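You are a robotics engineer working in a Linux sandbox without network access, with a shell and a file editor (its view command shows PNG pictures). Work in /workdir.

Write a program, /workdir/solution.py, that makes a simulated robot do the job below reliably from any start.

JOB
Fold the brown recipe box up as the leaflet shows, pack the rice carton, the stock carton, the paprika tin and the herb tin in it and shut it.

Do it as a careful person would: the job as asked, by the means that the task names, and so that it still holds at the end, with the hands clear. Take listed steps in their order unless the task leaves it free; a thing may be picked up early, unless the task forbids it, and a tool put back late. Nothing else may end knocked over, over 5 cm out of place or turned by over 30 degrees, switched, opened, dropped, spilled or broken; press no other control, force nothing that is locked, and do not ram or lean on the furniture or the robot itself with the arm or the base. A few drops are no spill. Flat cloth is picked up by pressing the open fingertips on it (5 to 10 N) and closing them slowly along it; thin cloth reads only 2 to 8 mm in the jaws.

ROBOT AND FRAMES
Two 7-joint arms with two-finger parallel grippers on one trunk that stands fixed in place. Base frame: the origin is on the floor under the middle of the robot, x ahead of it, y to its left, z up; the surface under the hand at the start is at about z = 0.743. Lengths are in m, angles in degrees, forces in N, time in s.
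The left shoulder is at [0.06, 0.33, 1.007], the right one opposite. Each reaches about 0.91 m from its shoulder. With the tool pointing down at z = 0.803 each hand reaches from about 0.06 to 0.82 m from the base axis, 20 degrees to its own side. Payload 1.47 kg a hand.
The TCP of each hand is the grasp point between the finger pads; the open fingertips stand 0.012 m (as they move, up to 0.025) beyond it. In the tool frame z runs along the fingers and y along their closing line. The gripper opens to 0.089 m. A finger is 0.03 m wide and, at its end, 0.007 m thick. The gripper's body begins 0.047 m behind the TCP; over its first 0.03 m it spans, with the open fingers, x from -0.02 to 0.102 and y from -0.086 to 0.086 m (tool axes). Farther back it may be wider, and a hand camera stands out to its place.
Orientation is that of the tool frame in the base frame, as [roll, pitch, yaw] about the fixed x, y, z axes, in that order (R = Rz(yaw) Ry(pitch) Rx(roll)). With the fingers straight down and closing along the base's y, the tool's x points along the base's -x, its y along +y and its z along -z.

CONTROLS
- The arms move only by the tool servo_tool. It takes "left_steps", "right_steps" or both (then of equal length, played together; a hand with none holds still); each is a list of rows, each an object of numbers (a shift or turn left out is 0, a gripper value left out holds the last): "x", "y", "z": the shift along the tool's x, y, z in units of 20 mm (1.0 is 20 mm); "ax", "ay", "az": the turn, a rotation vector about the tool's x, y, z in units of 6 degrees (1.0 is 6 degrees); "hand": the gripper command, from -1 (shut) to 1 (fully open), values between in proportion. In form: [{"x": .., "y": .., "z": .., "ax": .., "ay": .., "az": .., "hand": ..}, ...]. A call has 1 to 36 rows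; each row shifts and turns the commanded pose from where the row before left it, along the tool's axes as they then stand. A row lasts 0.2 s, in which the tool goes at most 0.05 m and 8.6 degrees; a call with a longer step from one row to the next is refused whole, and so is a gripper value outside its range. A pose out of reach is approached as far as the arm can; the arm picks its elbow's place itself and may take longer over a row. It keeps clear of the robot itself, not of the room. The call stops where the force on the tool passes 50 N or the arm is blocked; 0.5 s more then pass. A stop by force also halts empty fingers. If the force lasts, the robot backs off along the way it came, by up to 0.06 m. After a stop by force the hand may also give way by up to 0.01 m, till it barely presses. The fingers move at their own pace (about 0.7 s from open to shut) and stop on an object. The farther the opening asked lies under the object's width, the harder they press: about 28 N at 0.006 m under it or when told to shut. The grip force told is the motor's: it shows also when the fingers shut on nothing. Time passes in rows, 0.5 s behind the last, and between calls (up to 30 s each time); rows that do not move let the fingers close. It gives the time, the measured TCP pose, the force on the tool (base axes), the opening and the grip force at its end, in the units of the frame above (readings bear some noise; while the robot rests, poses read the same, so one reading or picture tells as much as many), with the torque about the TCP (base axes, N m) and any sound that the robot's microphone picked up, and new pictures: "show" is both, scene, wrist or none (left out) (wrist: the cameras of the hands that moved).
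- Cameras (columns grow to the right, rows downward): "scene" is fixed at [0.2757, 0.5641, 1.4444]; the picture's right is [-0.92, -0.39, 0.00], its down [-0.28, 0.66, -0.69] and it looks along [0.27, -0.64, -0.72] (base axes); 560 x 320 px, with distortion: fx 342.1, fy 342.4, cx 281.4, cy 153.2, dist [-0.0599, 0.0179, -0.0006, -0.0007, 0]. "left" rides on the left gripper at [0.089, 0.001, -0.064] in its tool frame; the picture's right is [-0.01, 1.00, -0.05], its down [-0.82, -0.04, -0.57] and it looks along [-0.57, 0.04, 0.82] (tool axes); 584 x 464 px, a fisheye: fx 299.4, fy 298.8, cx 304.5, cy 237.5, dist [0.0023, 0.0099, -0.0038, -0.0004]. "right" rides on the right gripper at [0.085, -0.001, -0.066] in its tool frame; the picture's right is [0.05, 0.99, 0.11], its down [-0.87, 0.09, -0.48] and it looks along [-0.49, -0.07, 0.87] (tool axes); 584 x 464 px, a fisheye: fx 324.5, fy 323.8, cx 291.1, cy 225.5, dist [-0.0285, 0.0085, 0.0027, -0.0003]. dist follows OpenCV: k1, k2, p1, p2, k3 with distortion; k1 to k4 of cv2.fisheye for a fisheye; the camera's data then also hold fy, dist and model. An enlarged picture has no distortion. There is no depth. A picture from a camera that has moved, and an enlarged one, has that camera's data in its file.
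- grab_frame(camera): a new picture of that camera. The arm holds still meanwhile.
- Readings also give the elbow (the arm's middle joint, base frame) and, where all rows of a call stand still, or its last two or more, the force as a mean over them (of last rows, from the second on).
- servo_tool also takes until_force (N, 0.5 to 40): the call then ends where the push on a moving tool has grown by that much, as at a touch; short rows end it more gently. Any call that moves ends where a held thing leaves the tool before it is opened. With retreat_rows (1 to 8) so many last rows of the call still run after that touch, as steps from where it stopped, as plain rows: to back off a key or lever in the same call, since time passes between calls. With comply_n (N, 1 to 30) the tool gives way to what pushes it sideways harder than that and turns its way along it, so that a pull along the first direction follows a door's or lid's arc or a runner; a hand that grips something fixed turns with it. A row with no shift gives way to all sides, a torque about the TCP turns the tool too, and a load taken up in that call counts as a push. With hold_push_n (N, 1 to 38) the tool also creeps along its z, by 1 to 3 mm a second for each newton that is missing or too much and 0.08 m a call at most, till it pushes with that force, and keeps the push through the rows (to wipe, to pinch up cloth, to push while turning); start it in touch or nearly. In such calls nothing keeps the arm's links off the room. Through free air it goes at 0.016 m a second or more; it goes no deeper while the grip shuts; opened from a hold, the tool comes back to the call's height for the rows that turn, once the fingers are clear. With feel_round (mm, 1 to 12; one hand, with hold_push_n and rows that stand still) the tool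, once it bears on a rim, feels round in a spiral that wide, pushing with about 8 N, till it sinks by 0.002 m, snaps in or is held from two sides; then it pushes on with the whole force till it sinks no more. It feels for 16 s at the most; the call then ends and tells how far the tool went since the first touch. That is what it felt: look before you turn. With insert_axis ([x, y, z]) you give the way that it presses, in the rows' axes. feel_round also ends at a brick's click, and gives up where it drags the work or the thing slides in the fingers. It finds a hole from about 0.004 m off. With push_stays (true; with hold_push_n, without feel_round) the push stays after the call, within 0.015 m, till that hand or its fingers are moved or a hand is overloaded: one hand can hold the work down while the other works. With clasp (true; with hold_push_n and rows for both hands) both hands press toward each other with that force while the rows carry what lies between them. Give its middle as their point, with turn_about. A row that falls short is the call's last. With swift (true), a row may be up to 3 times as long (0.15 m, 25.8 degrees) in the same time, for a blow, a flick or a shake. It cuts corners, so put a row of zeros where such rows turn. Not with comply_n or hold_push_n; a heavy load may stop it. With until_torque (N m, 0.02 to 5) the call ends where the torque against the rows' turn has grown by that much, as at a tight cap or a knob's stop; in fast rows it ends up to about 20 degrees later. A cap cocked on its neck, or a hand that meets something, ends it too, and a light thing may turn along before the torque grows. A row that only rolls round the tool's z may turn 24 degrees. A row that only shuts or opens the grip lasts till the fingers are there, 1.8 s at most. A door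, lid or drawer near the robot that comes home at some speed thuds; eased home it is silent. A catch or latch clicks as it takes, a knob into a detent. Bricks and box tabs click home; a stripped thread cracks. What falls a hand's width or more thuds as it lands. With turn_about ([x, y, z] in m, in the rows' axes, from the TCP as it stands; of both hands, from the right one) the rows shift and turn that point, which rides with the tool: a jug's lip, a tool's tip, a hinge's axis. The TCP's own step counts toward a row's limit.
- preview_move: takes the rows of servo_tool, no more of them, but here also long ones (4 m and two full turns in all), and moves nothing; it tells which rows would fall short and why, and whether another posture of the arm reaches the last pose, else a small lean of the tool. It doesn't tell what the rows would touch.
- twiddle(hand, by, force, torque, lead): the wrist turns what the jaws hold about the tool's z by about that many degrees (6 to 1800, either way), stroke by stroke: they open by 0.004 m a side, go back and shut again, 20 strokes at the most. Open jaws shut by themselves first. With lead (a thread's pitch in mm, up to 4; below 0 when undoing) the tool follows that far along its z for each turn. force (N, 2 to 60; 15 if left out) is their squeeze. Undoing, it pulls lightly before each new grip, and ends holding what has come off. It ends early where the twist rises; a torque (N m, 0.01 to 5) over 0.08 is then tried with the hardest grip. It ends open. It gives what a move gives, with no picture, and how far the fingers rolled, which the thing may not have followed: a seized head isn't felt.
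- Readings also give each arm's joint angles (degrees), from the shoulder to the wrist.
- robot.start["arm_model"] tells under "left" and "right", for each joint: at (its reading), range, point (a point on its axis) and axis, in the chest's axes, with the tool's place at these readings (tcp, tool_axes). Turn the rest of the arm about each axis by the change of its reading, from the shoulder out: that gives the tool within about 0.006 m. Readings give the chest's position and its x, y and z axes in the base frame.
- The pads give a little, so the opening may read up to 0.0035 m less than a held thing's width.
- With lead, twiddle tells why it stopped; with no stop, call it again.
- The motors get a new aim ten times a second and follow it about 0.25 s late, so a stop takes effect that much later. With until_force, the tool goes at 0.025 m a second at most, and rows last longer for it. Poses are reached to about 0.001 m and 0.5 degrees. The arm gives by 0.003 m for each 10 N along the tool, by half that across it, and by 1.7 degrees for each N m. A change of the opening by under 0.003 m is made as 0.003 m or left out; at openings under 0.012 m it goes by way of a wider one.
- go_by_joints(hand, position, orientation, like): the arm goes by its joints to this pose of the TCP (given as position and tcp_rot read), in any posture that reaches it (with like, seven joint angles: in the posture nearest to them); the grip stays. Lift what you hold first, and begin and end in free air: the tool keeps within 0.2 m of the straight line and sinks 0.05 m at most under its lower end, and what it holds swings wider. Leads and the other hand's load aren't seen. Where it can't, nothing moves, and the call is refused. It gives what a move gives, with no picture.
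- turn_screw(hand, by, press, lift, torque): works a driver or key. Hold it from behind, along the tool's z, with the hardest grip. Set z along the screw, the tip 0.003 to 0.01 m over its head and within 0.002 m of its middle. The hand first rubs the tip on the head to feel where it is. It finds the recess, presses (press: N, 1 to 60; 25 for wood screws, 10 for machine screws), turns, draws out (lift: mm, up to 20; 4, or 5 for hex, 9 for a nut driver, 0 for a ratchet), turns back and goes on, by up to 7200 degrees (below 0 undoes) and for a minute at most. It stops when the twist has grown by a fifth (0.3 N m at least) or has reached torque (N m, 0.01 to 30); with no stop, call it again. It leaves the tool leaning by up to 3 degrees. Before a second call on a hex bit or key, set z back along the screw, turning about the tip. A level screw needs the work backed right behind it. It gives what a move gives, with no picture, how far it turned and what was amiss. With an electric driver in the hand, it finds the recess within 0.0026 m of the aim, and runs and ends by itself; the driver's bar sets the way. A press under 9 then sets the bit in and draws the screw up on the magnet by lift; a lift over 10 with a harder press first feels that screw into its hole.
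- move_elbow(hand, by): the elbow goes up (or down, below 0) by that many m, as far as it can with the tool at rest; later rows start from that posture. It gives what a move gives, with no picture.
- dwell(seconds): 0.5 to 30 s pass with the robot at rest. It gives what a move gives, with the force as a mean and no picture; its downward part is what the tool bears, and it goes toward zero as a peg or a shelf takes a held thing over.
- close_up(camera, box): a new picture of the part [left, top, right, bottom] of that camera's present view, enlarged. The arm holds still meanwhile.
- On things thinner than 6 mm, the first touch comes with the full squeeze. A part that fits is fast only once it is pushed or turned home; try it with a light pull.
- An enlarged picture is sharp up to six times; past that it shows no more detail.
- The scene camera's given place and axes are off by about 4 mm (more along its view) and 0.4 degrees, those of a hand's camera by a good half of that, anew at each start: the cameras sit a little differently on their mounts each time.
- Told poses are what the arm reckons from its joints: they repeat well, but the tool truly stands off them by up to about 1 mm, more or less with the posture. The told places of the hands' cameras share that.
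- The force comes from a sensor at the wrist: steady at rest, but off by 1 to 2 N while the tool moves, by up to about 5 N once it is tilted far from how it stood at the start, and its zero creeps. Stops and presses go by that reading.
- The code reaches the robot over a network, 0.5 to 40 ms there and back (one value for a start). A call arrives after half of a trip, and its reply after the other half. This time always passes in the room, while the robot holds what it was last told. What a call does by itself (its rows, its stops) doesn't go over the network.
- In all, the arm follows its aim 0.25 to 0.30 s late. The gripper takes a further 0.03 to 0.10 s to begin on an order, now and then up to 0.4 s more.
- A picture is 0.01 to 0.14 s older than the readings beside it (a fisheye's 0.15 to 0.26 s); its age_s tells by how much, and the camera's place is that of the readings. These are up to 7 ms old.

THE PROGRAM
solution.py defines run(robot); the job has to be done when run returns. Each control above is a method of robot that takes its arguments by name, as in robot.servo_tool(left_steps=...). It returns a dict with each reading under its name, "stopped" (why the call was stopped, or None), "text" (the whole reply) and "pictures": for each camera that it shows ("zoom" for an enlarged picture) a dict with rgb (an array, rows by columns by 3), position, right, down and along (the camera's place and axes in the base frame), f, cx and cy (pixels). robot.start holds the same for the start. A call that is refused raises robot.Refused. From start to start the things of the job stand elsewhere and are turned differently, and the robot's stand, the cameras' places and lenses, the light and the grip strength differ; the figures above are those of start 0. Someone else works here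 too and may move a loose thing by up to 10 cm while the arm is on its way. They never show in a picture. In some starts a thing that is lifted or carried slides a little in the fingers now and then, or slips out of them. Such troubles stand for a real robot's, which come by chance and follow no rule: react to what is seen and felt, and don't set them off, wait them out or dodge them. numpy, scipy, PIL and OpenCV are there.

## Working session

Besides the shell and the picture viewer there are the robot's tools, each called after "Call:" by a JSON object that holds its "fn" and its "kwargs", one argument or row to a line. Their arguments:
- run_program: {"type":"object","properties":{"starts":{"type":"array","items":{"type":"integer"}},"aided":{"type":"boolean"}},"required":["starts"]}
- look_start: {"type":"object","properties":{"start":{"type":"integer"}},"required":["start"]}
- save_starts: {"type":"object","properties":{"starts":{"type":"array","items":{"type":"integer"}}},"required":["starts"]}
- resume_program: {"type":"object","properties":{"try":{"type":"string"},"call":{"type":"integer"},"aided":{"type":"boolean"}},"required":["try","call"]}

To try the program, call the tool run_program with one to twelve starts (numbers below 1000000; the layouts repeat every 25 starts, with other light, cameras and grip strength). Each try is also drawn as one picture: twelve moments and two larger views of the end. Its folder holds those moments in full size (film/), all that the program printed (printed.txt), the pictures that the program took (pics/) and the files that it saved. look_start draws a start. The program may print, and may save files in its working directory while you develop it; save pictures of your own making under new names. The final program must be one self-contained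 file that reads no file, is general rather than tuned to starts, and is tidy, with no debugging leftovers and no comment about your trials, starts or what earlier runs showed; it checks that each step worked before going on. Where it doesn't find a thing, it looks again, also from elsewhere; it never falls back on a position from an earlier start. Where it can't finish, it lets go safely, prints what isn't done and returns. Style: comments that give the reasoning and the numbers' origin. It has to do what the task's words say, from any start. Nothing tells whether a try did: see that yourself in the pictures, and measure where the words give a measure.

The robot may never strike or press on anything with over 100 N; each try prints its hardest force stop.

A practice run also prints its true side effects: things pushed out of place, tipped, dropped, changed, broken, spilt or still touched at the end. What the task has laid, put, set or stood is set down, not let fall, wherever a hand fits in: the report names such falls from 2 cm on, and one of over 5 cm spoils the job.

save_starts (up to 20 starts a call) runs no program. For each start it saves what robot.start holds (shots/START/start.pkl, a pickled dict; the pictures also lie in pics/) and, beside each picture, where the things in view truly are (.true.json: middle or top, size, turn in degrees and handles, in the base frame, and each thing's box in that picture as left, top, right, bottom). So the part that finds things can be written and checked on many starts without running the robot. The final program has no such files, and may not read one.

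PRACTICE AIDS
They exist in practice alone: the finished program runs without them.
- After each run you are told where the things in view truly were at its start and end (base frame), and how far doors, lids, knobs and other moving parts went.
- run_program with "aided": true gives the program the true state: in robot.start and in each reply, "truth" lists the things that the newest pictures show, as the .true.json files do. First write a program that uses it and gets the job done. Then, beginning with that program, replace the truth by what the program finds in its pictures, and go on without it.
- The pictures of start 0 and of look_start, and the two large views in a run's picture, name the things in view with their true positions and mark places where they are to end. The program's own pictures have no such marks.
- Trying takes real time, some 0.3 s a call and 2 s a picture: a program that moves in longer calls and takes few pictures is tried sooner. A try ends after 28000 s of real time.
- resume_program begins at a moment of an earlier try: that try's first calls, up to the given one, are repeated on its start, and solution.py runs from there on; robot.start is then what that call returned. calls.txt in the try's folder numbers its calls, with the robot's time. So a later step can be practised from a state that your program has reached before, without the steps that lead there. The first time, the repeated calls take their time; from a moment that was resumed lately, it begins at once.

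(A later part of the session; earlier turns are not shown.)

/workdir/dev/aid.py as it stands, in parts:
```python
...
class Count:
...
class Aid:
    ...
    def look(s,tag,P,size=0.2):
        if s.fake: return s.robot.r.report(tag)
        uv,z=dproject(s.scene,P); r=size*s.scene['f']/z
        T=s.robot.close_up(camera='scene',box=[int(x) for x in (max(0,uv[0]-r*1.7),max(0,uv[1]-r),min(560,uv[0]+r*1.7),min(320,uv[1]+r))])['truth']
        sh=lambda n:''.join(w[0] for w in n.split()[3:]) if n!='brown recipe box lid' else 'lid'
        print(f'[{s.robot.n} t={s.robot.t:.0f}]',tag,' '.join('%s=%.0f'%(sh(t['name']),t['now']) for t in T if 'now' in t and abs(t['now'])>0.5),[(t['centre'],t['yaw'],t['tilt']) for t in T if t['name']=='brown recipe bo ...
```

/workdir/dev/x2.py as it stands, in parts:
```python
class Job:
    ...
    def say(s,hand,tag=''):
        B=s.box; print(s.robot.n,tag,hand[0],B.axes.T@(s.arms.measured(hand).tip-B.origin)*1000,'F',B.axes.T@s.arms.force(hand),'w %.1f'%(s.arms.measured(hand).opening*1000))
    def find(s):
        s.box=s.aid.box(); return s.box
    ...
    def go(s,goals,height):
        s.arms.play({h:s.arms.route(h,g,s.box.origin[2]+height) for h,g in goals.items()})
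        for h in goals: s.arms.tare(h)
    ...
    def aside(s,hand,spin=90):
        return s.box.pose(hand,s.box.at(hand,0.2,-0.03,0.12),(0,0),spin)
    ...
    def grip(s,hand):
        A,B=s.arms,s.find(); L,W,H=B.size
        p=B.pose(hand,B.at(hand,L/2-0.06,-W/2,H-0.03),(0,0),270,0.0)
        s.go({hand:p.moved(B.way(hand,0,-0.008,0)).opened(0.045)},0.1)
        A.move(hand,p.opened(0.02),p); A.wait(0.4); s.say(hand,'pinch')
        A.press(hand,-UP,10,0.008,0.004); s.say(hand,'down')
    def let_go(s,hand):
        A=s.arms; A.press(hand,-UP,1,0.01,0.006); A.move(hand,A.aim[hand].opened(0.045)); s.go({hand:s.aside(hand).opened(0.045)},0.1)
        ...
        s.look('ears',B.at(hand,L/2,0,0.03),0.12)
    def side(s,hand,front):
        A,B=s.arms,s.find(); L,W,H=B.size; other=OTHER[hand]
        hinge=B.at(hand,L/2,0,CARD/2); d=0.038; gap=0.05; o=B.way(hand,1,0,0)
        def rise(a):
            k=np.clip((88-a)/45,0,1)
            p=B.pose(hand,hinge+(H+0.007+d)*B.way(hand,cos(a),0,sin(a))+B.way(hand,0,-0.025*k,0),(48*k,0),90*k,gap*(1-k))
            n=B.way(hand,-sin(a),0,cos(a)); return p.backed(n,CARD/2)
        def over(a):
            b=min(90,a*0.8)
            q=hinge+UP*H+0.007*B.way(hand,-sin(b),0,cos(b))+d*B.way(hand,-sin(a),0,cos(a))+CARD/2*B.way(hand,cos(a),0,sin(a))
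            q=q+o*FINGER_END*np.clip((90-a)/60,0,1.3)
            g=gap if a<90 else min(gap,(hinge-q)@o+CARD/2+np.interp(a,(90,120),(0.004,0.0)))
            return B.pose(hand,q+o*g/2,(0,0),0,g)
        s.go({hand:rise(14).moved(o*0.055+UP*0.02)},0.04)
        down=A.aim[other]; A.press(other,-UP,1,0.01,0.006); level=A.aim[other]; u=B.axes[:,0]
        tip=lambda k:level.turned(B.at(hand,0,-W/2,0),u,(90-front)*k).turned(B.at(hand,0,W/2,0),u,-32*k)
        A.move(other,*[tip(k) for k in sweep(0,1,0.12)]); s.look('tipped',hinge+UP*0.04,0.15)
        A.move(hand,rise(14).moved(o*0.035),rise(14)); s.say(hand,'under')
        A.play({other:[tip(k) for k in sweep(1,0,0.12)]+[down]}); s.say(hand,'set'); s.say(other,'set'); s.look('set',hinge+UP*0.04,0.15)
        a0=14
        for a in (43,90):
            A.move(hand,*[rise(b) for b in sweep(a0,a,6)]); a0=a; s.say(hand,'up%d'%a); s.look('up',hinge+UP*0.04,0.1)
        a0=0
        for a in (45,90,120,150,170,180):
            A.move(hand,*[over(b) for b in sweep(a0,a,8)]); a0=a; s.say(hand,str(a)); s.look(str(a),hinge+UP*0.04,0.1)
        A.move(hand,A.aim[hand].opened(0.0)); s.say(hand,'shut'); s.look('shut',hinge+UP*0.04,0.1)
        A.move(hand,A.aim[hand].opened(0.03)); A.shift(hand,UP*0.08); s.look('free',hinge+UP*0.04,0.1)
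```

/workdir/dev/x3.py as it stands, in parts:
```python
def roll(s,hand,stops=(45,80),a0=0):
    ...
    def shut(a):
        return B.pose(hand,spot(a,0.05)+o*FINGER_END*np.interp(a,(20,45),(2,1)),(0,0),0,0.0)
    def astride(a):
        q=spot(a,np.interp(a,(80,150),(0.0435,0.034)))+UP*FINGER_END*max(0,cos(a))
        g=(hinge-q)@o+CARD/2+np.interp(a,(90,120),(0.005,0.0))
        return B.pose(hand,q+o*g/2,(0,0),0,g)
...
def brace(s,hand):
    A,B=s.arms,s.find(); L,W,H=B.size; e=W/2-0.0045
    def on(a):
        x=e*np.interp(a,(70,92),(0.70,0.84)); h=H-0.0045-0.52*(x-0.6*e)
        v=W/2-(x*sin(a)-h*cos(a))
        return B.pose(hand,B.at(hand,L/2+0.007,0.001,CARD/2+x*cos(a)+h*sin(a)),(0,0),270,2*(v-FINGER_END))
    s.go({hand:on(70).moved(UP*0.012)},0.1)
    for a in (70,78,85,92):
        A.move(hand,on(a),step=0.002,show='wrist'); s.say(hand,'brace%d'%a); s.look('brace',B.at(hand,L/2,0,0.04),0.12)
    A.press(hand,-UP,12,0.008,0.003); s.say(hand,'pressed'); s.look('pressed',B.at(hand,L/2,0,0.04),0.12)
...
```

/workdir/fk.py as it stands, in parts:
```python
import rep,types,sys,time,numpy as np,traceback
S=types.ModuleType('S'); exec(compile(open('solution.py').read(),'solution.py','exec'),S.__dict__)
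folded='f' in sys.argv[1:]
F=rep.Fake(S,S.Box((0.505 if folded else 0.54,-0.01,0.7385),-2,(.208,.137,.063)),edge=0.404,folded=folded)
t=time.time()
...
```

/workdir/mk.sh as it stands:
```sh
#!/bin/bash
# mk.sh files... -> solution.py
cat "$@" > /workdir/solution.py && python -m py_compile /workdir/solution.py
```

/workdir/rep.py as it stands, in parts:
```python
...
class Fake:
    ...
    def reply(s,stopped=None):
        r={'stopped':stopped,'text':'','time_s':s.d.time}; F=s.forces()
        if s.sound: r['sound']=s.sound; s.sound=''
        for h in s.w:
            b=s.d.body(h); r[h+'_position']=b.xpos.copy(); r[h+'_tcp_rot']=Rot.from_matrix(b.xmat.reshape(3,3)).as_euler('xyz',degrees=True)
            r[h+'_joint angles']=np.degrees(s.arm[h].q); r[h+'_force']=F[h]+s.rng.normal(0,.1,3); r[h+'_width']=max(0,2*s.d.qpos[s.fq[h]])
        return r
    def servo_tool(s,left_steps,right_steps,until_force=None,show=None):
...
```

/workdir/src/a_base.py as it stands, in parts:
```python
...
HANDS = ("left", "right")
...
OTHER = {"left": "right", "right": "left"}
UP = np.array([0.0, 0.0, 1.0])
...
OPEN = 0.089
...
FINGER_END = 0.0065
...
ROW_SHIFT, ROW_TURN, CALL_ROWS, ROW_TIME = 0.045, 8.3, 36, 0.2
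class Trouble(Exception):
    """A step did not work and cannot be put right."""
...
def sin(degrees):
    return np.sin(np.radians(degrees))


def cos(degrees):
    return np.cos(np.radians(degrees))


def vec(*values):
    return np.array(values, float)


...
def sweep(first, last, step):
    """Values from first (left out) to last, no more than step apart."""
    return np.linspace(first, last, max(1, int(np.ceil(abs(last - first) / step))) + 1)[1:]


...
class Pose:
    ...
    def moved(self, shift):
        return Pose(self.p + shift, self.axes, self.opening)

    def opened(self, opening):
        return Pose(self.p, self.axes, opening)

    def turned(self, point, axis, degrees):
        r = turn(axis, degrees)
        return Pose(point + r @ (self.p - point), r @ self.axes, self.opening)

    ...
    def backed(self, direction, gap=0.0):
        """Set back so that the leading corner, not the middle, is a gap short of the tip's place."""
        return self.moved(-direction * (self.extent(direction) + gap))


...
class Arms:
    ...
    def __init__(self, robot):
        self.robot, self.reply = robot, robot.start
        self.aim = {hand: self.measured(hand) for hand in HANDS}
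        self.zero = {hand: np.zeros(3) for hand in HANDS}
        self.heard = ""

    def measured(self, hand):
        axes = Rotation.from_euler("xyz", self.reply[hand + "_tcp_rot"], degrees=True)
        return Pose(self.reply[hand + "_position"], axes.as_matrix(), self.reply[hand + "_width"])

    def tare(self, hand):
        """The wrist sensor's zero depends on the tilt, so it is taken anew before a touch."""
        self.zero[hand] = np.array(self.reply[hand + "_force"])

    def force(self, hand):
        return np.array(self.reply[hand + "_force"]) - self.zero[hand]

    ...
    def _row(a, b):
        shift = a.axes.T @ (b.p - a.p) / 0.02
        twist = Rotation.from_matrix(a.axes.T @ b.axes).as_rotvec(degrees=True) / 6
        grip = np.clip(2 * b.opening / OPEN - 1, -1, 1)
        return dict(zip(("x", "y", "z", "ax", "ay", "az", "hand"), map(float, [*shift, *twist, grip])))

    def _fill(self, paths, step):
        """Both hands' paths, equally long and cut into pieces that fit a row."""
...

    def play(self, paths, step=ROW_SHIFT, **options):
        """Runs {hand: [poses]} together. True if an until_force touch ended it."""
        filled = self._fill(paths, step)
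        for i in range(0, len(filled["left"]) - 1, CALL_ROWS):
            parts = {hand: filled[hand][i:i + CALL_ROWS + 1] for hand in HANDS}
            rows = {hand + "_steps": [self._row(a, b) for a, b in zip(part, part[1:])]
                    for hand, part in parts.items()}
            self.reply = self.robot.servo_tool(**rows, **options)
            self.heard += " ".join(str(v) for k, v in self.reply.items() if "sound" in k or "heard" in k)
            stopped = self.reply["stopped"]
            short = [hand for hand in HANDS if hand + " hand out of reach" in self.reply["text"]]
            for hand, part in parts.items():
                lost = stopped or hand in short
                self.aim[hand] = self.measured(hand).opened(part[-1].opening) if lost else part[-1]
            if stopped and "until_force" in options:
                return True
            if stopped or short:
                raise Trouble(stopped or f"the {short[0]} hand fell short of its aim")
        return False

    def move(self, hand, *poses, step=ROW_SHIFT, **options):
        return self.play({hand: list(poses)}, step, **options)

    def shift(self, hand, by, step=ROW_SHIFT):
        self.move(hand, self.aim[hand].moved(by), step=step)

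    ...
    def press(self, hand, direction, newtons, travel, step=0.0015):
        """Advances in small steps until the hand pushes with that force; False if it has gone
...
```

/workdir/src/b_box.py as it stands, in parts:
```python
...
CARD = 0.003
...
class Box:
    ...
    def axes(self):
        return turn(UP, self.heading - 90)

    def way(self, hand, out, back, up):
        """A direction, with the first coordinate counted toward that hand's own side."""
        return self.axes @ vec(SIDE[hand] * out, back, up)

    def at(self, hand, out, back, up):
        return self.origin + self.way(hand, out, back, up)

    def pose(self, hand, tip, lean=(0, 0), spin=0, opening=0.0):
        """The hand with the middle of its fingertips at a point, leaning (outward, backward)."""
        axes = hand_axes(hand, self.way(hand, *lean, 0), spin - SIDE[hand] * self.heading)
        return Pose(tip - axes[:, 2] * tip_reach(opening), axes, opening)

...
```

Call:
{"fn": "resume_program", "kwargs": {
  "try": "026_start24",
  "call": 154,
  "aided": true
}}

```text
start 24: the program ran to its end; ended at 393 s after 41 calls; force stops 0; side effects: gift box right front ear is still touched; gift box right back ear is still touched; picture: runs/027_start24/film.png
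truly, at the start (base frame, m): brown recipe box middle [0.54, -0.01, 0.74], turned -92.0 degrees; rice carton middle [0.478, 0.331, 0.754], turned -102.0 degrees; brown recipe box inside top [0.544, -0.01, 0.742], turned -92.0 degrees; stock carton middle [0.523, -0.268, 0.751], turned -84.0 degrees; paprika tin middle [0.677, 0.293, 0.753], turned -62.0 degrees; herb tin middle [0.773, -0.233, 0.753], turned -84.0 degrees; brown recipe box right front ear middle [0.437, -0.138, 0.74], turned to -0.0 degrees (shut 90.0, open 0.0); brown recipe box right outer wall middle [0.536, -0.146, 0.74], turned to 0.0 degrees (shut 90.0, open 0.0); brown recipe box right wall top middle [0.534, -0.181, 0.74], turned to 0.0 degrees (shut 90.0, open 0.0); brown recipe box front wall middle [0.44, -0.006, 0.74], turned to 0.0 degrees (shut 90.0, open 0.0); brown recipe box right inner wall middle [0.533, -0.215, 0.74], turned to 0.0 degrees (shut 90.0, open 0.0); brown recipe box right back ear middle [0.634, -0.144, 0.74], turned to 0.0 degrees (shut 90.0, open 0.0); brown recipe box left front ear middle [0.445, 0.125, 0.74], turned to -0.0 degrees (shut 90.0, open 0.0); brown recipe box back wall middle [0.64, -0.013, 0.74], turned to -0.0 degrees (shut 90.0, open 0.0); brown recipe box left inner wall middle [0.546, 0.196, 0.74], turned to 0.0 degrees (shut 90.0, open 0.0); brown recipe box left wall top middle [0.545, 0.161, 0.74], turned to 0.0 degrees (shut 90.0, open 0.0)
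truly, at the end (base frame, m): brown recipe box middle [0.509, 0.006, 0.771], turned -86.0 degrees; rice carton middle [0.478, 0.331, 0.754], turned -102.0 degrees; brown recipe box inside top [0.513, 0.005, 0.773], turned -86.0 degrees; stock carton middle [0.521, -0.269, 0.751], turned -83.0 degrees; paprika tin middle [0.677, 0.293, 0.753], turned -62.0 degrees; herb tin middle [0.773, -0.233, 0.753], turned -84.0 degrees; brown recipe box right back ear middle [0.558, -0.108, 0.769], turned to 68.7 degrees (shut 90.0, open 0.0); brown recipe box left back ear middle [0.544, 0.102, 0.835], turned to 75.2 degrees (shut 90.0, open 0.0); brown recipe box left outer wall middle [0.501, 0.128, 0.824], turned to 25.3 degrees (shut 90.0, open 0.0); brown recipe box right front ear middle [0.478, -0.105, 0.769], turned to 83.1 degrees (shut 90.0, open 0.0); brown recipe box left front ear middle [0.466, 0.093, 0.831], turned to 85.0 degrees (shut 90.0, open 0.0); brown recipe box left wall top middle [0.499, 0.154, 0.848], turned to 6.4 degrees (shut 90.0, open 0.0); brown recipe box left inner wall middle [0.499, 0.159, 0.882], turned to 34.7 degrees (shut 90.0, open 0.0); brown recipe box right outer wall middle [0.517, -0.125, 0.74], turned to 17.4 degrees (shut 90.0, open 0.0); brown recipe box right wall top middle [0.519, -0.16, 0.74], turned to 0.1 degrees (shut 90.0, open 0.0); brown recipe box right lid wing middle [0.597, -0.14, 0.862], turned to 0.0 degrees (shut 90.0, open 0.0)
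truly, parts that move: brown recipe box right front ear turns from 90 (shut) to 0 (open) degrees: -0 at the start, -0 to 83.7 on the way, 83.1 at the end; brown recipe box right outer wall turns from 90 (shut) to 0 (open) degrees: 0 at the start, 0 to 17.4 on the way, 17.4 at the end; brown recipe box right wall top turns from 90 (shut) to 0 (open) degrees: 0 at the start, 0 to 0.1 on the way, 0.1 at the end; brown recipe box front wall turns from 90 (shut) to 0 (open) degrees: 0 at the start, 0 to 89.9 on the way, 70.7 at the end; brown recipe box right inner wall turns from 90 (shut) to 0 (open) degrees: 0 at the start, 0 to 0 on the way, 0 at the end; brown recipe box right back ear turns from 90 (shut) to 0 (open) degrees: 0 at the start, 0 to 69.5 on the way, 68.7 at the end; brown recipe box left front ear turns from 90 (shut) to 0 (open) degrees: -0 at the start, -0 to 99.2 on the way, 85 at the end; brown recipe box back wall turns from 90 (shut) to 0 (open) degrees: -0 at the start, -0 to 68.3 on the way, 68.3 at the end
6 brace70 r [111.    1.9  68.1] F [ 0.4 -0.2  4.4] w 78.4
[7 t=363] brace rbe=70 rfe=83 liw=46 lwt=10 lfe=83 llw=3 lbe=70 [([0.511, -0.004, 0.74], -86.0, 0)]
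8 brace78 r [111.2   1.4  62.9] F [0.6 0.1 3.7] w 52.4
[9 t=364] brace rbe=69 rfe=83 liw=46 llw=3 lwt=10 lfe=83 [([0.511, -0.004, 0.74], -86.0, 0)]
10 brace85 r [111.5   1.3  56.1] F [ 1.1 -0.2  4.1] w 31.2
[11 t=366] brace rbe=69 rfe=83 llw=3 liw=46 lwt=10 [([0.511, -0.004, 0.74], -86.0, 0)]
12 brace92 r [110.5   1.8  49.5] F [ 0.6 -0.   5.2] w 10.4
[13 t=368] brace rbe=69 rfe=83 llw=3 liw=46 lwt=10 [([0.511, -0.004, 0.74], -86.0, 0)]
16 pressed r [110.4   3.7  46.2] F [ 1.2 -0.2 10.4] w 10.8
[17 t=370] pressed rbe=69 rfe=84 llw=1 liw=45 lwt=10 [([0.511, -0.004, 0.74], -86.0, 0)]
20 up l [-75.3   1.  104. ] F [ 0.4 -0.5 -0.7] w 0.0
[21 t=377] up liw=62 rbe=70 rfe=84 llw=-1 lwt=14 low=69 [([0.511, -0.004, 0.74], -86.0, 0)]
22 60 l [-64.5   1.4  96.6] F [ 0.5 -0.5 -0.9] w 0.0
[23 t=378] 60 rbe=70 rfe=84 liw=46 lbe=89 lfe=89 [([0.511, -0.004, 0.74], -86.0, 0)]
24 80 l [-57.5   0.9  79.8] F [ 0.4 -0.4 -1.1] w 0.0
[25 t=379] 80 rbe=70 rfe=84 liw=46 lbe=89 lfe=89 [([0.511, -0.004, 0.74], -86.0, 0)]
26 open l [-84.9   0.9  80. ] F [ 0.5 -0.5 -1.3] w 54.0
27 100 l [-84.3   1.8  62.9] F [ 0.3 -0.7 -1. ] w 50.8
[28 t=383] 100 rbe=70 rfe=84 liw=46 lbe=89 lfe=89 lwt=10 low=48 [([0.511, -0.004, 0.74], -86.0, 0)]
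29 120 l [-85.8   1.3  49.9] F [ 0.3 -0.4 -0.9] w 40.8
[30 t=385] 120 rbe=70 lbe=89 rfe=84 lfe=89 liw=45 low=44 lwt=10 [([0.511, -0.004, 0.74], -86.0, 0)]
31 150 l [-92.7   1.   37.2] F [ 0.4 -0.5 -0.9] w 26.4
[32 t=386] 150 lbe=89 lfe=89 rbe=70 low=38 rfe=84 lwt=9 liw=43 [([0.511, -0.004, 0.74], -86.0, 0)]
33 170 l [-98.8   1.4  31.8] F [ 0.7 -0.5 -0.9] w 15.9
[34 t=388] 170 lbe=89 low=39 lfe=89 rbe=70 rfe=84 lwt=9 liw=40 [([0.511, -0.004, 0.74], -86.0, 0)]
35 180 l [-101.4    1.4   30.3] F [ 0.2 -0.5 -1.1] w 9.2
[36 t=389] 180 lbe=89 low=39 lfe=89 rbe=70 lwt=9 rfe=84 liw=40 [([0.511, -0.004, 0.74], -86.0, 0)]
37 shut l [-101.6    1.2   30.8] F [-0.4 -0.9 -0.8] w 3.2
[38 t=390] shut lbe=89 low=39 lfe=89 rbe=70 lwt=9 rfe=84 liw=40 [([0.511, -0.004, 0.74], -86.0, 0)]
[41 t=393] free rbe=69 lbe=75 low=25 rfe=83 lfe=85 lwt=6 liw=35 row=17 [([0.509, 0.006, 0.771], -86.0, 17)]
```

```bash
cd /workdir && R=runs/027_start24/pics; Z=($(ls $R/*zoom.png)); W=($(ls $R/*right.png)); python - ${Z[0]} ${Z[4]} ${W[0]} ${W[3]} <<'E'
import cv2,sys,numpy as np
I=[cv2.imread(f) for f in sys.argv[1:]]
I=[cv2.resize(i,(560,int(i.shape[0]*560/i.shape[1]))) for i in I]
h=min(I[0].shape[0],I[1].shape[0])
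cv2.imwrite('v/a.png',np.vstack([np.hstack([I[0][:h],I[1][:h]]),np.hstack(I[2:])]))
E
```

```text
(no output)
```

View /workdir/v/a.png

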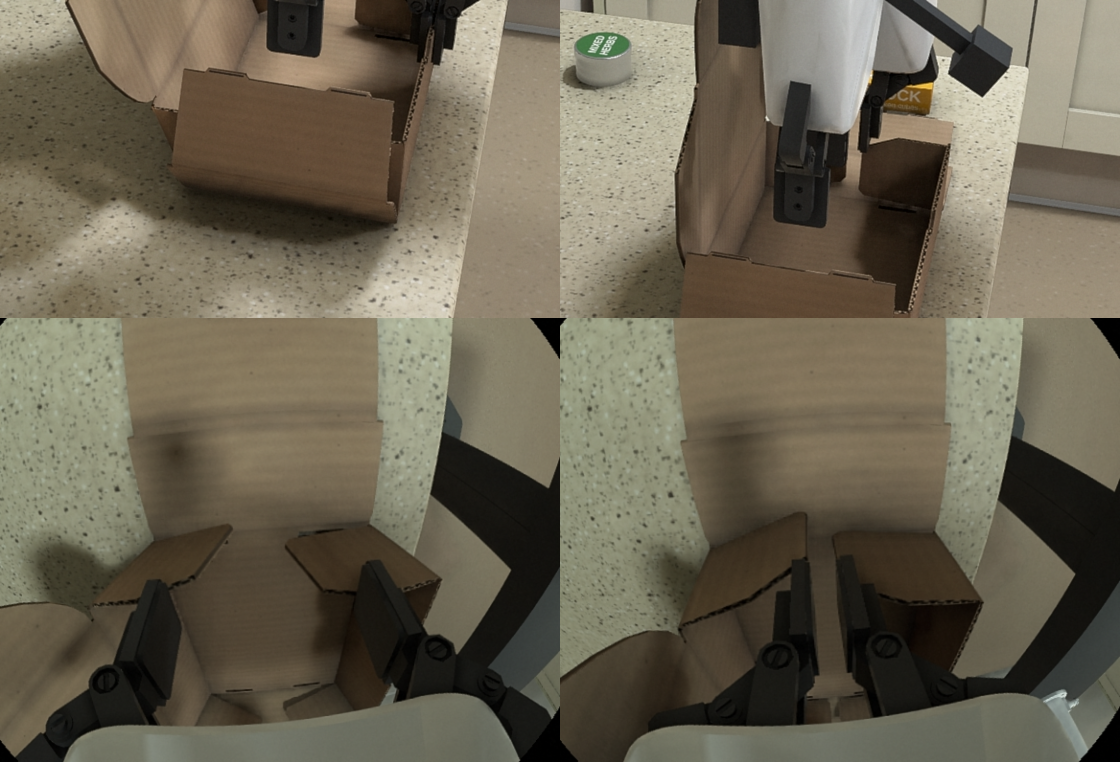

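```bash
cd /workdir && cat > dev/r4.py <<'E'
def run(robot):
    robot=Count(robot); J=Job(robot); A=J.arms; B=J.box; L,W,H=B.size; hand='left'
    A.aim['right']=A.aim['right'].opened(0.0).moved(-UP*0.003)
    A.tare(hand); A.zero[hand]-=B.axes@vec(-1,0,0.3)
    def rise(a):
        B=J.box; hinge=B.at(hand,L/2,0,CARD/2)
        k=np.clip((88-a)/45,0,1)
        p=B.pose(hand,hinge+(H+0.007+0.04)*B.way(hand,cos(a),0,sin(a))+B.way(hand,0.0065*(1-k),-0.025*k,0),(48*k,0),90*k,0)
        n=B.way(hand,-sin(a),0,cos(a)); return p.backed(n,CARD/2)
    A.move(hand,rise(90),step=0.003)
    A.move(hand,*[rise(a) for a in sweep(90,42,6)])
    A.press('right',-UP,1,0.01,0.003) if 0 else A.shift('right',UP*0.003)
    A.move('right',A.aim['right'].opened(0.045)); A.shift('right',UP*0.07)
    J.brace('right'); B=J.find(); hinge=B.at(hand,L/2,0,CARD/2)
    A.move(hand,*[rise(a) for a in sweep(42,90,6)]); J.say(hand,'up'); J.look('up',hinge+UP*0.04,0.1)
    J.roll(hand)
E
sed -i "s/A.move(hand,on(a),step=0.002,show='wrist'); s.say(hand,'brace%d'%a); s.look('brace',B.at(hand,L\/2,0,0.04),0.12)/A.move(hand,on(a),step=0.002); s.say(hand,'brace%d'%a)/; s/spot(a,0.05)/spot(a,0.047)/; s/(0.0435,0.034)/(0.041,0.034)/" dev/x3.py
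./mk.sh src/a_base.py src/b_box.py dev/aid.py dev/x2.py dev/x3.py dev/r4.py
```

```text
(no output)
```

Call:
{"fn": "resume_program", "kwargs": {
  "try": "023_start24",
  "call": 140,
  "aided": true
}}

```text
start 24: the program crashed; ended at 375 s after 29 calls; force stops 0; side effects: gift box right front ear is still touched; gift box right back ear is still touched; gift box left side is still touched; gift box left inner is still touched; picture: runs/028_start24/film.png
truly, at the start (base frame, m): brown recipe box middle [0.54, -0.01, 0.74], turned -92.0 degrees; rice carton middle [0.478, 0.331, 0.754], turned -102.0 degrees; brown recipe box inside top [0.544, -0.01, 0.742], turned -92.0 degrees; stock carton middle [0.523, -0.268, 0.751], turned -84.0 degrees; paprika tin middle [0.677, 0.293, 0.753], turned -62.0 degrees; herb tin middle [0.773, -0.233, 0.753], turned -84.0 degrees; brown recipe box right front ear middle [0.437, -0.138, 0.74], turned to -0.0 degrees (shut 90.0, open 0.0); brown recipe box right outer wall middle [0.536, -0.146, 0.74], turned to 0.0 degrees (shut 90.0, open 0.0); brown recipe box right wall top middle [0.534, -0.181, 0.74], turned to 0.0 degrees (shut 90.0, open 0.0); brown recipe box front wall middle [0.44, -0.006, 0.74], turned to 0.0 degrees (shut 90.0, open 0.0); brown recipe box right inner wall middle [0.533, -0.215, 0.74], turned to 0.0 degrees (shut 90.0, open 0.0); brown recipe box right back ear middle [0.634, -0.144, 0.74], turned to 0.0 degrees (shut 90.0, open 0.0); brown recipe box left front ear middle [0.445, 0.125, 0.74], turned to -0.0 degrees (shut 90.0, open 0.0); brown recipe box back wall middle [0.64, -0.013, 0.74], turned to -0.0 degrees (shut 90.0, open 0.0); brown recipe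 box left inner wall middle [0.546, 0.196, 0.74], turned to 0.0 degrees (shut 90.0, open 0.0); brown recipe box left wall top middle [0.545, 0.161, 0.74], turned to 0.0 degrees (shut 90.0, open 0.0)
truly, at the end (base frame, m): brown recipe box middle [0.51, -0.003, 0.74], turned -86.0 degrees; rice carton middle [0.478, 0.331, 0.754], turned -102.0 degrees; brown recipe box inside top [0.514, -0.003, 0.742], turned -86.0 degrees; stock carton middle [0.521, -0.269, 0.751], turned -83.0 degrees; paprika tin middle [0.677, 0.293, 0.753], turned -62.0 degrees; herb tin middle [0.773, -0.233, 0.753], turned -84.0 degrees; brown recipe box left wall top middle [0.503, 0.098, 0.805], turned to 72.9 degrees (shut 90.0, open 0.0); brown recipe box left inner wall middle [0.504, 0.078, 0.779], turned to 75.6 degrees (shut 90.0, open 0.0); brown recipe box left outer wall middle [0.502, 0.101, 0.772], turned to 89.2 degrees (shut 90.0, open 0.0); brown recipe box right back ear middle [0.558, -0.113, 0.77], turned to 67.8 degrees (shut 90.0, open 0.0); brown recipe box right front ear middle [0.481, -0.111, 0.77], turned to 81.8 degrees (shut 90.0, open 0.0); brown recipe box right outer wall middle [0.52, -0.139, 0.74], turned to 0.1 degrees (shut 90.0, open 0.0); brown recipe box right wall top middle [0.523, -0.174, 0.74], turned to 0.1 degrees (shut 90.0, open 0.0); brown recipe box right lid wing middle [0.585, -0.115, 0.872], turned to 0.0 degrees (shut 90.0, open 0.0); brown recipe box left lid wing middle [0.567, 0.118, 0.872], turned to 1.5 degrees (shut 90.0, open 0.0); brown recipe box right inner wall middle [0.526, -0.208, 0.74], turned to 0.0 degrees (shut 90.0, open 0.0)
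truly, parts that move: brown recipe box right front ear turns from 90 (shut) to 0 (open) degrees: -0 at the start, -0 to 83.1 on the way, 81.8 at the end; brown recipe box right outer wall turns from 90 (shut) to 0 (open) degrees: 0 at the start, 0 to 1.5 on the way, 0.1 at the end; brown recipe box right wall top turns from 90 (shut) to 0 (open) degrees: 0 at the start, 0 to 0.1 on the way, 0.1 at the end; brown recipe box front wall turns from 90 (shut) to 0 (open) degrees: 0 at the start, 0 to 89.9 on the way, 70.7 at the end; brown recipe box right inner wall turns from 90 (shut) to 0 (open) degrees: 0 at the start, 0 to 0 on the way, 0 at the end; brown recipe box right back ear turns from 90 (shut) to 0 (open) degrees: 0 at the start, 0 to 69.5 on the way, 67.8 at the end; brown recipe box left front ear turns from 90 (shut) to 0 (open) degrees: -0 at the start, -0 to 90 on the way, 89.6 at the end; brown recipe box back wall turns from 90 (shut) to 0 (open) degrees: -0 at the start, -0 to 90.1 on the way, 90.1 at the end
9 brace70 r [111.6   0.4  68.5] F [ 0.5 -1.   2.4] w 78.0
10 brace78 r [111.3   1.   63.2] F [0.  0.  2.7] w 51.2
11 brace85 r [111.4   1.2  59. ] F [ 0.3 -0.4  4.8] w 31.2
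12 brace92 r [112.2   1.2  51.2] F [ 0.3 -0.1  5. ] w 11.2
15 pressed r [111.9   2.1  45.6] F [ 1.6 -1.1 10.3] w 12.4
[16 t=360] pressed liw=1 rbe=68 rfe=82 lwt=1 low=41 lfe=88 [([0.51, -0.004, 0.74], -86.0, 0)]
18 up l [-119.4    0.5  111.1] F [-0.9 -0.4  0.1] w 0.0
[19 t=364] up liw=4 rbe=69 rfe=82 llw=2 lwt=5 low=86 lbe=89 [([0.51, -0.003, 0.74], -86.0, 0)]
20 45 l [-76.1   0.8 105.8] F [-2.5 -0.4  0.8] w 0.0
[21 t=366] 45 liw=14 rbe=69 rfe=82 lwt=30 row=2 llw=2 low=90 lbe=90 [([0.51, -0.003, 0.743], -86.0, 2)]
22 80 l [-60.5   0.4  80.6] F [-1.6 -0.9  1.7] w 0.0
[23 t=368] 80 liw=13 rbe=69 rfe=82 lwt=62 low=90 llw=2 lbe=90 [([0.51, -0.003, 0.74], -86.0, 0)]
24 open l [-85.7   0.6  80.9] F [ 0.3 -0.4  1.9] w 50.8
25 100 l [-84.3   0.6  66.1] F [1.6 0.2 3.4] w 48.8
[26 t=371] 100 lwt=72 liw=22 rbe=69 rfe=82 low=90 lbe=90 lfe=90 llw=2 [([0.51, -0.003, 0.74], -86.0, 0)]
27 120 l [-86.6   1.3  53.4] F [-0.7 -1.2  4.2] w 40.4
[28 t=373] 120 lwt=74 liw=41 low=89 rbe=69 rfe=82 lbe=90 lfe=90 llw=2 [([0.51, -0.003, 0.74], -86.0, 0)]
   # 29 ['stopped in row 5 (left hand): the held thing left the tool; the commanded pose is now the measured one'] [] [31.5, 20.3, -3.2, 119.9, 1.6, 39.8, -148.6] [53.5, 22.7, -29.7, 119.2, 16.9, 41.9, 99.2]
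Traceback (most recent call last):
  File "solution.py", line 512, in run
    J.roll(hand)
    ~~~~~~^^^^^^
  File "solution.py", line 479, in roll
    A.move(hand,*[astride(b) for b in sweep(a0,a,6)],show='wrist'); a0=a; s.say(hand,str(a)); s.look(str(a),hinge+UP*0.04,0.1)
    ~~~~~~^^^^^^^^^^^^^^^^^^^^^^^^^^^^^^^^^^^^^^^^^^^^^^^^^^^^^^^^
  File "solution.py", line 179, in move
    return self.play({hand: list(poses)}, step, **options)
           ~~~~~~~~~^^^^^^^^^^^^^^^^^^^^^^^^^^^^^^^^^^^^^^
  File "solution.py", line 175, in play
    raise Trouble(stopped or f"the {short[0]} hand fell short of its aim")
<run_path>.Trouble: stopped in row 5 (left hand): the held thing left the tool; the commanded pose is now the measured one
```

```bash
cd /workdir && python - <<'E'
s=open('src/a_base.py').read()
a=s.index('    def play(self'); b=s.index('    def move(self')
s=s[:a]+'''    def play(self, paths, step=ROW_SHIFT, **options):
        """Runs {hand: [poses]} together. True if an until_force touch ended it."""
        while any(paths.values()):
            filled = self._fill(paths, step)
            rows = {hand + "_steps": [self._row(a, b) for a, b in zip(poses, poses[1:CALL_ROWS + 1])]
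                    for hand, poses in filled.items()}
            self.reply = self.robot.servo_tool(**rows, **options)
            self.heard += " ".join(str(v) for k, v in self.reply.items() if "sound" in k or "heard" in k)
            stopped, text = self.reply["stopped"], self.reply["text"]
            row = re.search(r"stopped in row (\\d+)", text)
            done = int(row.group(1)) if row else len(rows["left_steps"])
            short = [hand for hand in HANDS if hand + " hand out of reach" in text]
            for hand, poses in filled.items():
                lost = stopped or hand in short
                self.aim[hand] = self.measured(hand).opened(poses[done].opening) if lost else poses[done]
            # The robot also stops when a flap that slides between the open fingers leaves one of them.
            false_alarm = stopped and "left the tool" in stopped and not self.carrying
            if stopped and not false_alarm and "until_force" in options:
                return True
            if short or (stopped and not false_alarm):
                raise Trouble(stopped or f"the {short[0]} hand fell short of its aim")
            paths = {hand: poses[done + (not stopped):] for hand, poses in filled.items()}
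        return False

'''+s[b:]
s=s.replace('import cv2\n','import re\n\nimport cv2\n').replace('        self.heard = ""\n','        self.heard, self.carrying = "", False\n')
open('src/a_base.py','w').write(s)
s=open('dev/x3.py').read()
s=s.replace("a0=a; s.say(hand,str(a)); s.look(str(a),hinge+UP*0.04,0.1)\n        if np","a0=a; s.say(hand,str(a)); s.say(OTHER[hand]); s.look(str(a),hinge+UP*0.04,0.1)\n        if np")
open('dev/x3.py','w').write(s)
E
./mk.sh src/a_base.py src/b_box.py dev/aid.py dev/x2.py dev/x3.py dev/r4.py
```

```text
(no output)
```

Call:
{"fn": "resume_program", "kwargs": {
  "try": "023_start24",
  "call": 140,
  "aided": true
}}

```text
start 24: the program ran to its end; ended at 377 s after 31 calls; force stops 0; side effects: gift box right front ear is still touched; picture: runs/029_start24/film.png
truly, at the start (base frame, m): brown recipe box middle [0.54, -0.01, 0.74], turned -92.0 degrees; rice carton middle [0.478, 0.331, 0.754], turned -102.0 degrees; brown recipe box inside top [0.544, -0.01, 0.742], turned -92.0 degrees; stock carton middle [0.523, -0.268, 0.751], turned -84.0 degrees; paprika tin middle [0.677, 0.293, 0.753], turned -62.0 degrees; herb tin middle [0.773, -0.233, 0.753], turned -84.0 degrees; brown recipe box right front ear middle [0.437, -0.138, 0.74], turned to -0.0 degrees (shut 90.0, open 0.0); brown recipe box right outer wall middle [0.536, -0.146, 0.74], turned to 0.0 degrees (shut 90.0, open 0.0); brown recipe box right wall top middle [0.534, -0.181, 0.74], turned to 0.0 degrees (shut 90.0, open 0.0); brown recipe box front wall middle [0.44, -0.006, 0.74], turned to 0.0 degrees (shut 90.0, open 0.0); brown recipe box right inner wall middle [0.533, -0.215, 0.74], turned to 0.0 degrees (shut 90.0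, open 0.0); brown recipe box right back ear middle [0.634, -0.144, 0.74], turned to 0.0 degrees (shut 90.0, open 0.0); brown recipe box left front ear middle [0.445, 0.125, 0.74], turned to -0.0 degrees (shut 90.0, open 0.0); brown recipe box back wall middle [0.64, -0.013, 0.74], turned to -0.0 degrees (shut 90.0, open 0.0); brown recipe box left inner wall middle [0.546, 0.196, 0.74], turned to 0.0 degrees (shut 90.0, open 0.0); brown recipe box left wall top middle [0.545, 0.161, 0.74], turned to 0.0 degrees (shut 90.0, open 0.0)
truly, at the end (base frame, m): brown recipe box middle [0.507, -0.004, 0.74], turned -86.0 degrees; rice carton middle [0.478, 0.331, 0.754], turned -102.0 degrees; brown recipe box inside top [0.511, -0.004, 0.742], turned -86.0 degrees; stock carton middle [0.521, -0.269, 0.751], turned -83.0 degrees; paprika tin middle [0.677, 0.293, 0.753], turned -62.0 degrees; herb tin middle [0.773, -0.233, 0.753], turned -84.0 degrees; brown recipe box right back ear middle [0.565, -0.113, 0.778], turned to 66.7 degrees (shut 90.0, open 0.0); brown recipe box right front ear middle [0.477, -0.111, 0.77], turned to 82.7 degrees (shut 90.0, open 0.0); brown recipe box right outer wall middle [0.516, -0.14, 0.74], turned to 0.0 degrees (shut 90.0, open 0.0); brown recipe box left inner wall middle [0.498, 0.132, 0.824], turned to 46.7 degrees (shut 90.0, open 0.0); brown recipe box right wall top middle [0.518, -0.175, 0.74], turned to 0.1 degrees (shut 90.0, open 0.0); brown recipe box right inner wall middle [0.52, -0.209, 0.74], turned to 0.0 degrees (shut 90.0, open 0.0); brown recipe box left lid wing middle [0.609, 0.119, 0.865], turned to 3.3 degrees (shut 90.0, open 0.0); brown recipe box left wall top middle [0.497, 0.142, 0.792], turned to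 13.6 degrees (shut 90.0, open 0.0); brown recipe box right lid wing middle [0.625, -0.113, 0.865], turned to 0.0 degrees (shut 90.0, open 0.0); brown recipe box left back ear middle [0.55, 0.109, 0.778], turned to 72.6 degrees (shut 90.0, open 0.0)
truly, parts that move: brown recipe box right front ear turns from 90 (shut) to 0 (open) degrees: -0 at the start, -0 to 83 on the way, 82.7 at the end; brown recipe box right outer wall turns from 90 (shut) to 0 (open) degrees: 0 at the start, 0 to 1.4 on the way, 0 at the end; brown recipe box right wall top turns from 90 (shut) to 0 (open) degrees: 0 at the start, 0 to 0.1 on the way, 0.1 at the end; brown recipe box front wall turns from 90 (shut) to 0 (open) degrees: 0 at the start, 0 to 89.9 on the way, 70.7 at the end; brown recipe box right inner wall turns from 90 (shut) to 0 (open) degrees: 0 at the start, 0 to 0 on the way, 0 at the end; brown recipe box right back ear turns from 90 (shut) to 0 (open) degrees: 0 at the start, 0 to 69.5 on the way, 66.7 at the end; brown recipe box left front ear turns from 90 (shut) to 0 (open) degrees: -0 at the start, -0 to 90.1 on the way, 90.1 at the end; brown recipe box back wall turns from 90 (shut) to 0 (open) degrees: -0 at the start, -0 to 65.9 on the way, 65.8 at the end
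9 brace70 r [111.3   0.8  68.8] F [ 0.8 -0.7  2. ] w 78.0
10 brace78 r [111.3   1.   63.5] F [0.3 0.2 2.1] w 52.0
11 brace85 r [111.6   1.1  57.8] F [ 0.3 -0.   3.2] w 32.0
12 brace92 r [111.5   1.5  50.7] F [0.3 1.1 2.7] w 12.8
15 pressed r [111.8   1.7  45.6] F [ 0.6 -0.6  9.4] w 12.8
[16 t=360] pressed liw=1 rbe=67 rfe=82 lwt=1 low=40 lfe=88 [([0.507, -0.004, 0.74], -86.0, 0)]
18 up l [-119.2    0.8  111.8] F [-0.9 -0.7  0.1] w 0.0
[19 t=364] up liw=4 rbe=67 rfe=82 lwt=5 low=86 lbe=88 lfe=90 llw=3 [([0.507, -0.004, 0.74], -86.0, 0)]
20 45 l [-76.4   0.5 105.3] F [-2.6 -0.8  0.6] w 0.0
[21 t=366] 45 liw=14 rbe=67 rfe=83 lwt=29 row=1 low=90 lbe=95 lfe=90 [([0.507, -0.004, 0.743], -86.0, 1)]
22 80 l [-61.6   1.2  81.6] F [-2.9 -0.6  3.1] w 0.0
[23 t=368] 80 liw=52 lwt=25 rbe=67 rfe=83 low=90 lbe=94 lfe=90 [([0.507, -0.004, 0.74], -86.0, 0)]
24 open l [-84.9   1.1  80.9] F [0.  0.6 2.3] w 50.8
25 100 l [-82.5   0.9  68.2] F [ 0.9 -1.9  6.8] w 48.8
25  r [112.    4.8  45.2] F [0.4 0.3 7.9] w 13.2
[26 t=371] 100 liw=81 lwt=16 rbe=67 rfe=83 low=89 lbe=89 lfe=90 [([0.507, -0.004, 0.74], -86.0, 0)]
27 120 l [-83.4   1.8  64.3] F [-3.  -7.4 23.1] w 42.3
27  r [111.6   4.3  45.1] F [0.4 0.2 7.6] w 13.2
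[28 t=373] 120 liw=91 lwt=9 rbe=67 rfe=83 low=90 lbe=91 lfe=90 [([0.507, -0.004, 0.74], -86.0, 0)]
[31 t=377] free rbe=67 rfe=83 liw=47 llw=3 lwt=14 lbe=73 [([0.507, -0.004, 0.74], -86.0, 0)]
```

```bash
cd /workdir && python - <<'E'
s=open('dev/x2.py').read()
s=s[:s.index('    def side(s,hand,front):')]+'''    def rise(s,hand,a):
        B=s.box; L,W,H=B.size; k=np.clip((88-a)/45,0,1)
        r=H+0.007+np.interp(a,(43,60),(H-0.025,0.45*H))
        p=B.pose(hand,B.at(hand,L/2+r*cos(a)+FINGER_END*(1-k),-0.025*k,CARD/2+r*sin(a)),(48*k,0),90*k)
        return p.backed(B.way(hand,-sin(a),0,cos(a)),CARD/2)
    def lift_side(s,hand,front):
        A,B=s.arms,s.find(); L,W,H=B.size; other=OTHER[hand]; o=B.way(hand,1,0,0); low=s.rise(hand,14)
        s.go({hand:low.moved(o*0.055+UP*0.02)},0.04)
        down=A.aim[other]; A.press(other,-UP,1,0.01,0.006); level=A.aim[other]; u=B.axes[:,0]
        tip=lambda k:level.turned(B.at(hand,0,-W/2,0),u,(90-front)*k).turned(B.at(hand,0,W/2,0),u,-32*k)
        A.move(other,*[tip(k) for k in sweep(0,1,0.12)])
        A.move(hand,low.moved(o*0.035),low)
        A.play({other:[tip(k) for k in sweep(1,0,0.12)]+[down]}); s.say(other,'set')
        A.move(hand,*[s.rise(hand,b) for b in sweep(14,90,6)]); s.say(hand,'up'); s.look('up',B.at(hand,L/2,0,0.04),0.1)
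    def brace(s,hand):
        A,B=s.arms,s.find(); L,W,H=B.size
        on=lambda v,z:B.pose(hand,B.at(hand,L/2+0.008,0.002,z),(0,0),270,2*(v-FINGER_END))
        wide=min(OPEN/2+FINGER_END,0.375*W)
        s.go({hand:on(wide,H+0.018)},0.1)
        A.move(hand,on(wide,H+0.0015),on(0.013,H-0.015),step=0.002); s.say(hand,'brace')
        A.press(hand,-UP,10,0.006,0.003); s.say(hand,'pressed'); s.look('pressed',B.at(hand,L/2,0,0.04),0.12)
    def roll(s,hand):
        A,B=s.arms,s.box; L,W,H=B.size; hinge=B.at(hand,L/2,0,CARD/2); o=B.way(hand,1,0,0)
        def spot(a,d):
            return hinge+UP*H+0.007*B.way(hand,-sin(a/2),0,cos(a/2))+d*B.way(hand,-sin(a),0,cos(a))+CARD/2*B.way(hand,cos(a),0,sin(a))
        def shut(a):
            return B.pose(hand,spot(a,H*np.interp(a,(40,80),(0.47,0.74)))+o*FINGER_END*np.interp(a,(20,45),(2,1)),(0,0),0,0.0)
        def astride(a):
            q=spot(a,np.interp(a,(80,150),(0.74*H-0.006,0.034)))+UP*FINGER_END*max(0,cos(a))
            g=(hinge-q)@o+CARD/2+np.interp(a,(90,120),(0.005,0.0))
            return B.pose(hand,q+o*g/2,(0,0),0,g)
        A.move(hand,*[shut(b) for b in sweep(0,80,8)]); s.say(hand,'80')
        A.move(hand,astride(80),step=0.004); a0=80
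        for a in (100,120,150,170,180):
            A.move(hand,*[astride(b) for b in sweep(a0,a,6)],show='wrist' if a>160 else 'none'); a0=a; s.say(hand,str(a)); s.say(OTHER[hand]); s.look(str(a),hinge+UP*0.04,0.1)
            if np.linalg.norm(A.force(hand))>15: break
        else:
            A.move(hand,A.aim[hand].opened(0.0)); s.say(hand,'shut'); s.look('shut',hinge+UP*0.04,0.1)
        A.move(hand,A.aim[hand].opened(0.06)); A.shift(hand,UP*0.08); s.look('free',hinge+UP*0.04,0.1)
    def first_side(s,hand):
        A=s.arms; other=OTHER[hand]
        A.move(hand,*[s.rise(hand,a) for a in sweep(90,42,6)])
        A.press(other,-UP,1,0.01,0.006); A.move(other,A.aim[other].opened(0.045)); A.shift(other,UP*0.07)
        s.brace(other); s.find()
        A.move(hand,*[s.rise(hand,a) for a in sweep(42,90,6)]); s.roll(hand)
        A.shift(other,UP*0.06,step=0.01)
'''
open('dev/x2.py','w').write(s)
E
cat > dev/r4.py <<'E'
def run(robot):
    robot=Count(robot); J=Job(robot); A=J.arms
    A.aim['right']=A.aim['right'].opened(0.0).moved(-UP*0.003); A.zero['right']=np.array(A.reply['right_force'])-UP*8
    J.lift_side('left',76); J.first_side('left')
    J.go({'right':J.aside('right')},0.12)
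    J.grip('left'); J.lift_side('right',90); J.roll('right'); J.let_go('left')
E
./mk.sh src/a_base.py src/b_box.py dev/aid.py dev/x2.py dev/r4.py
```

```text
(no output)
```

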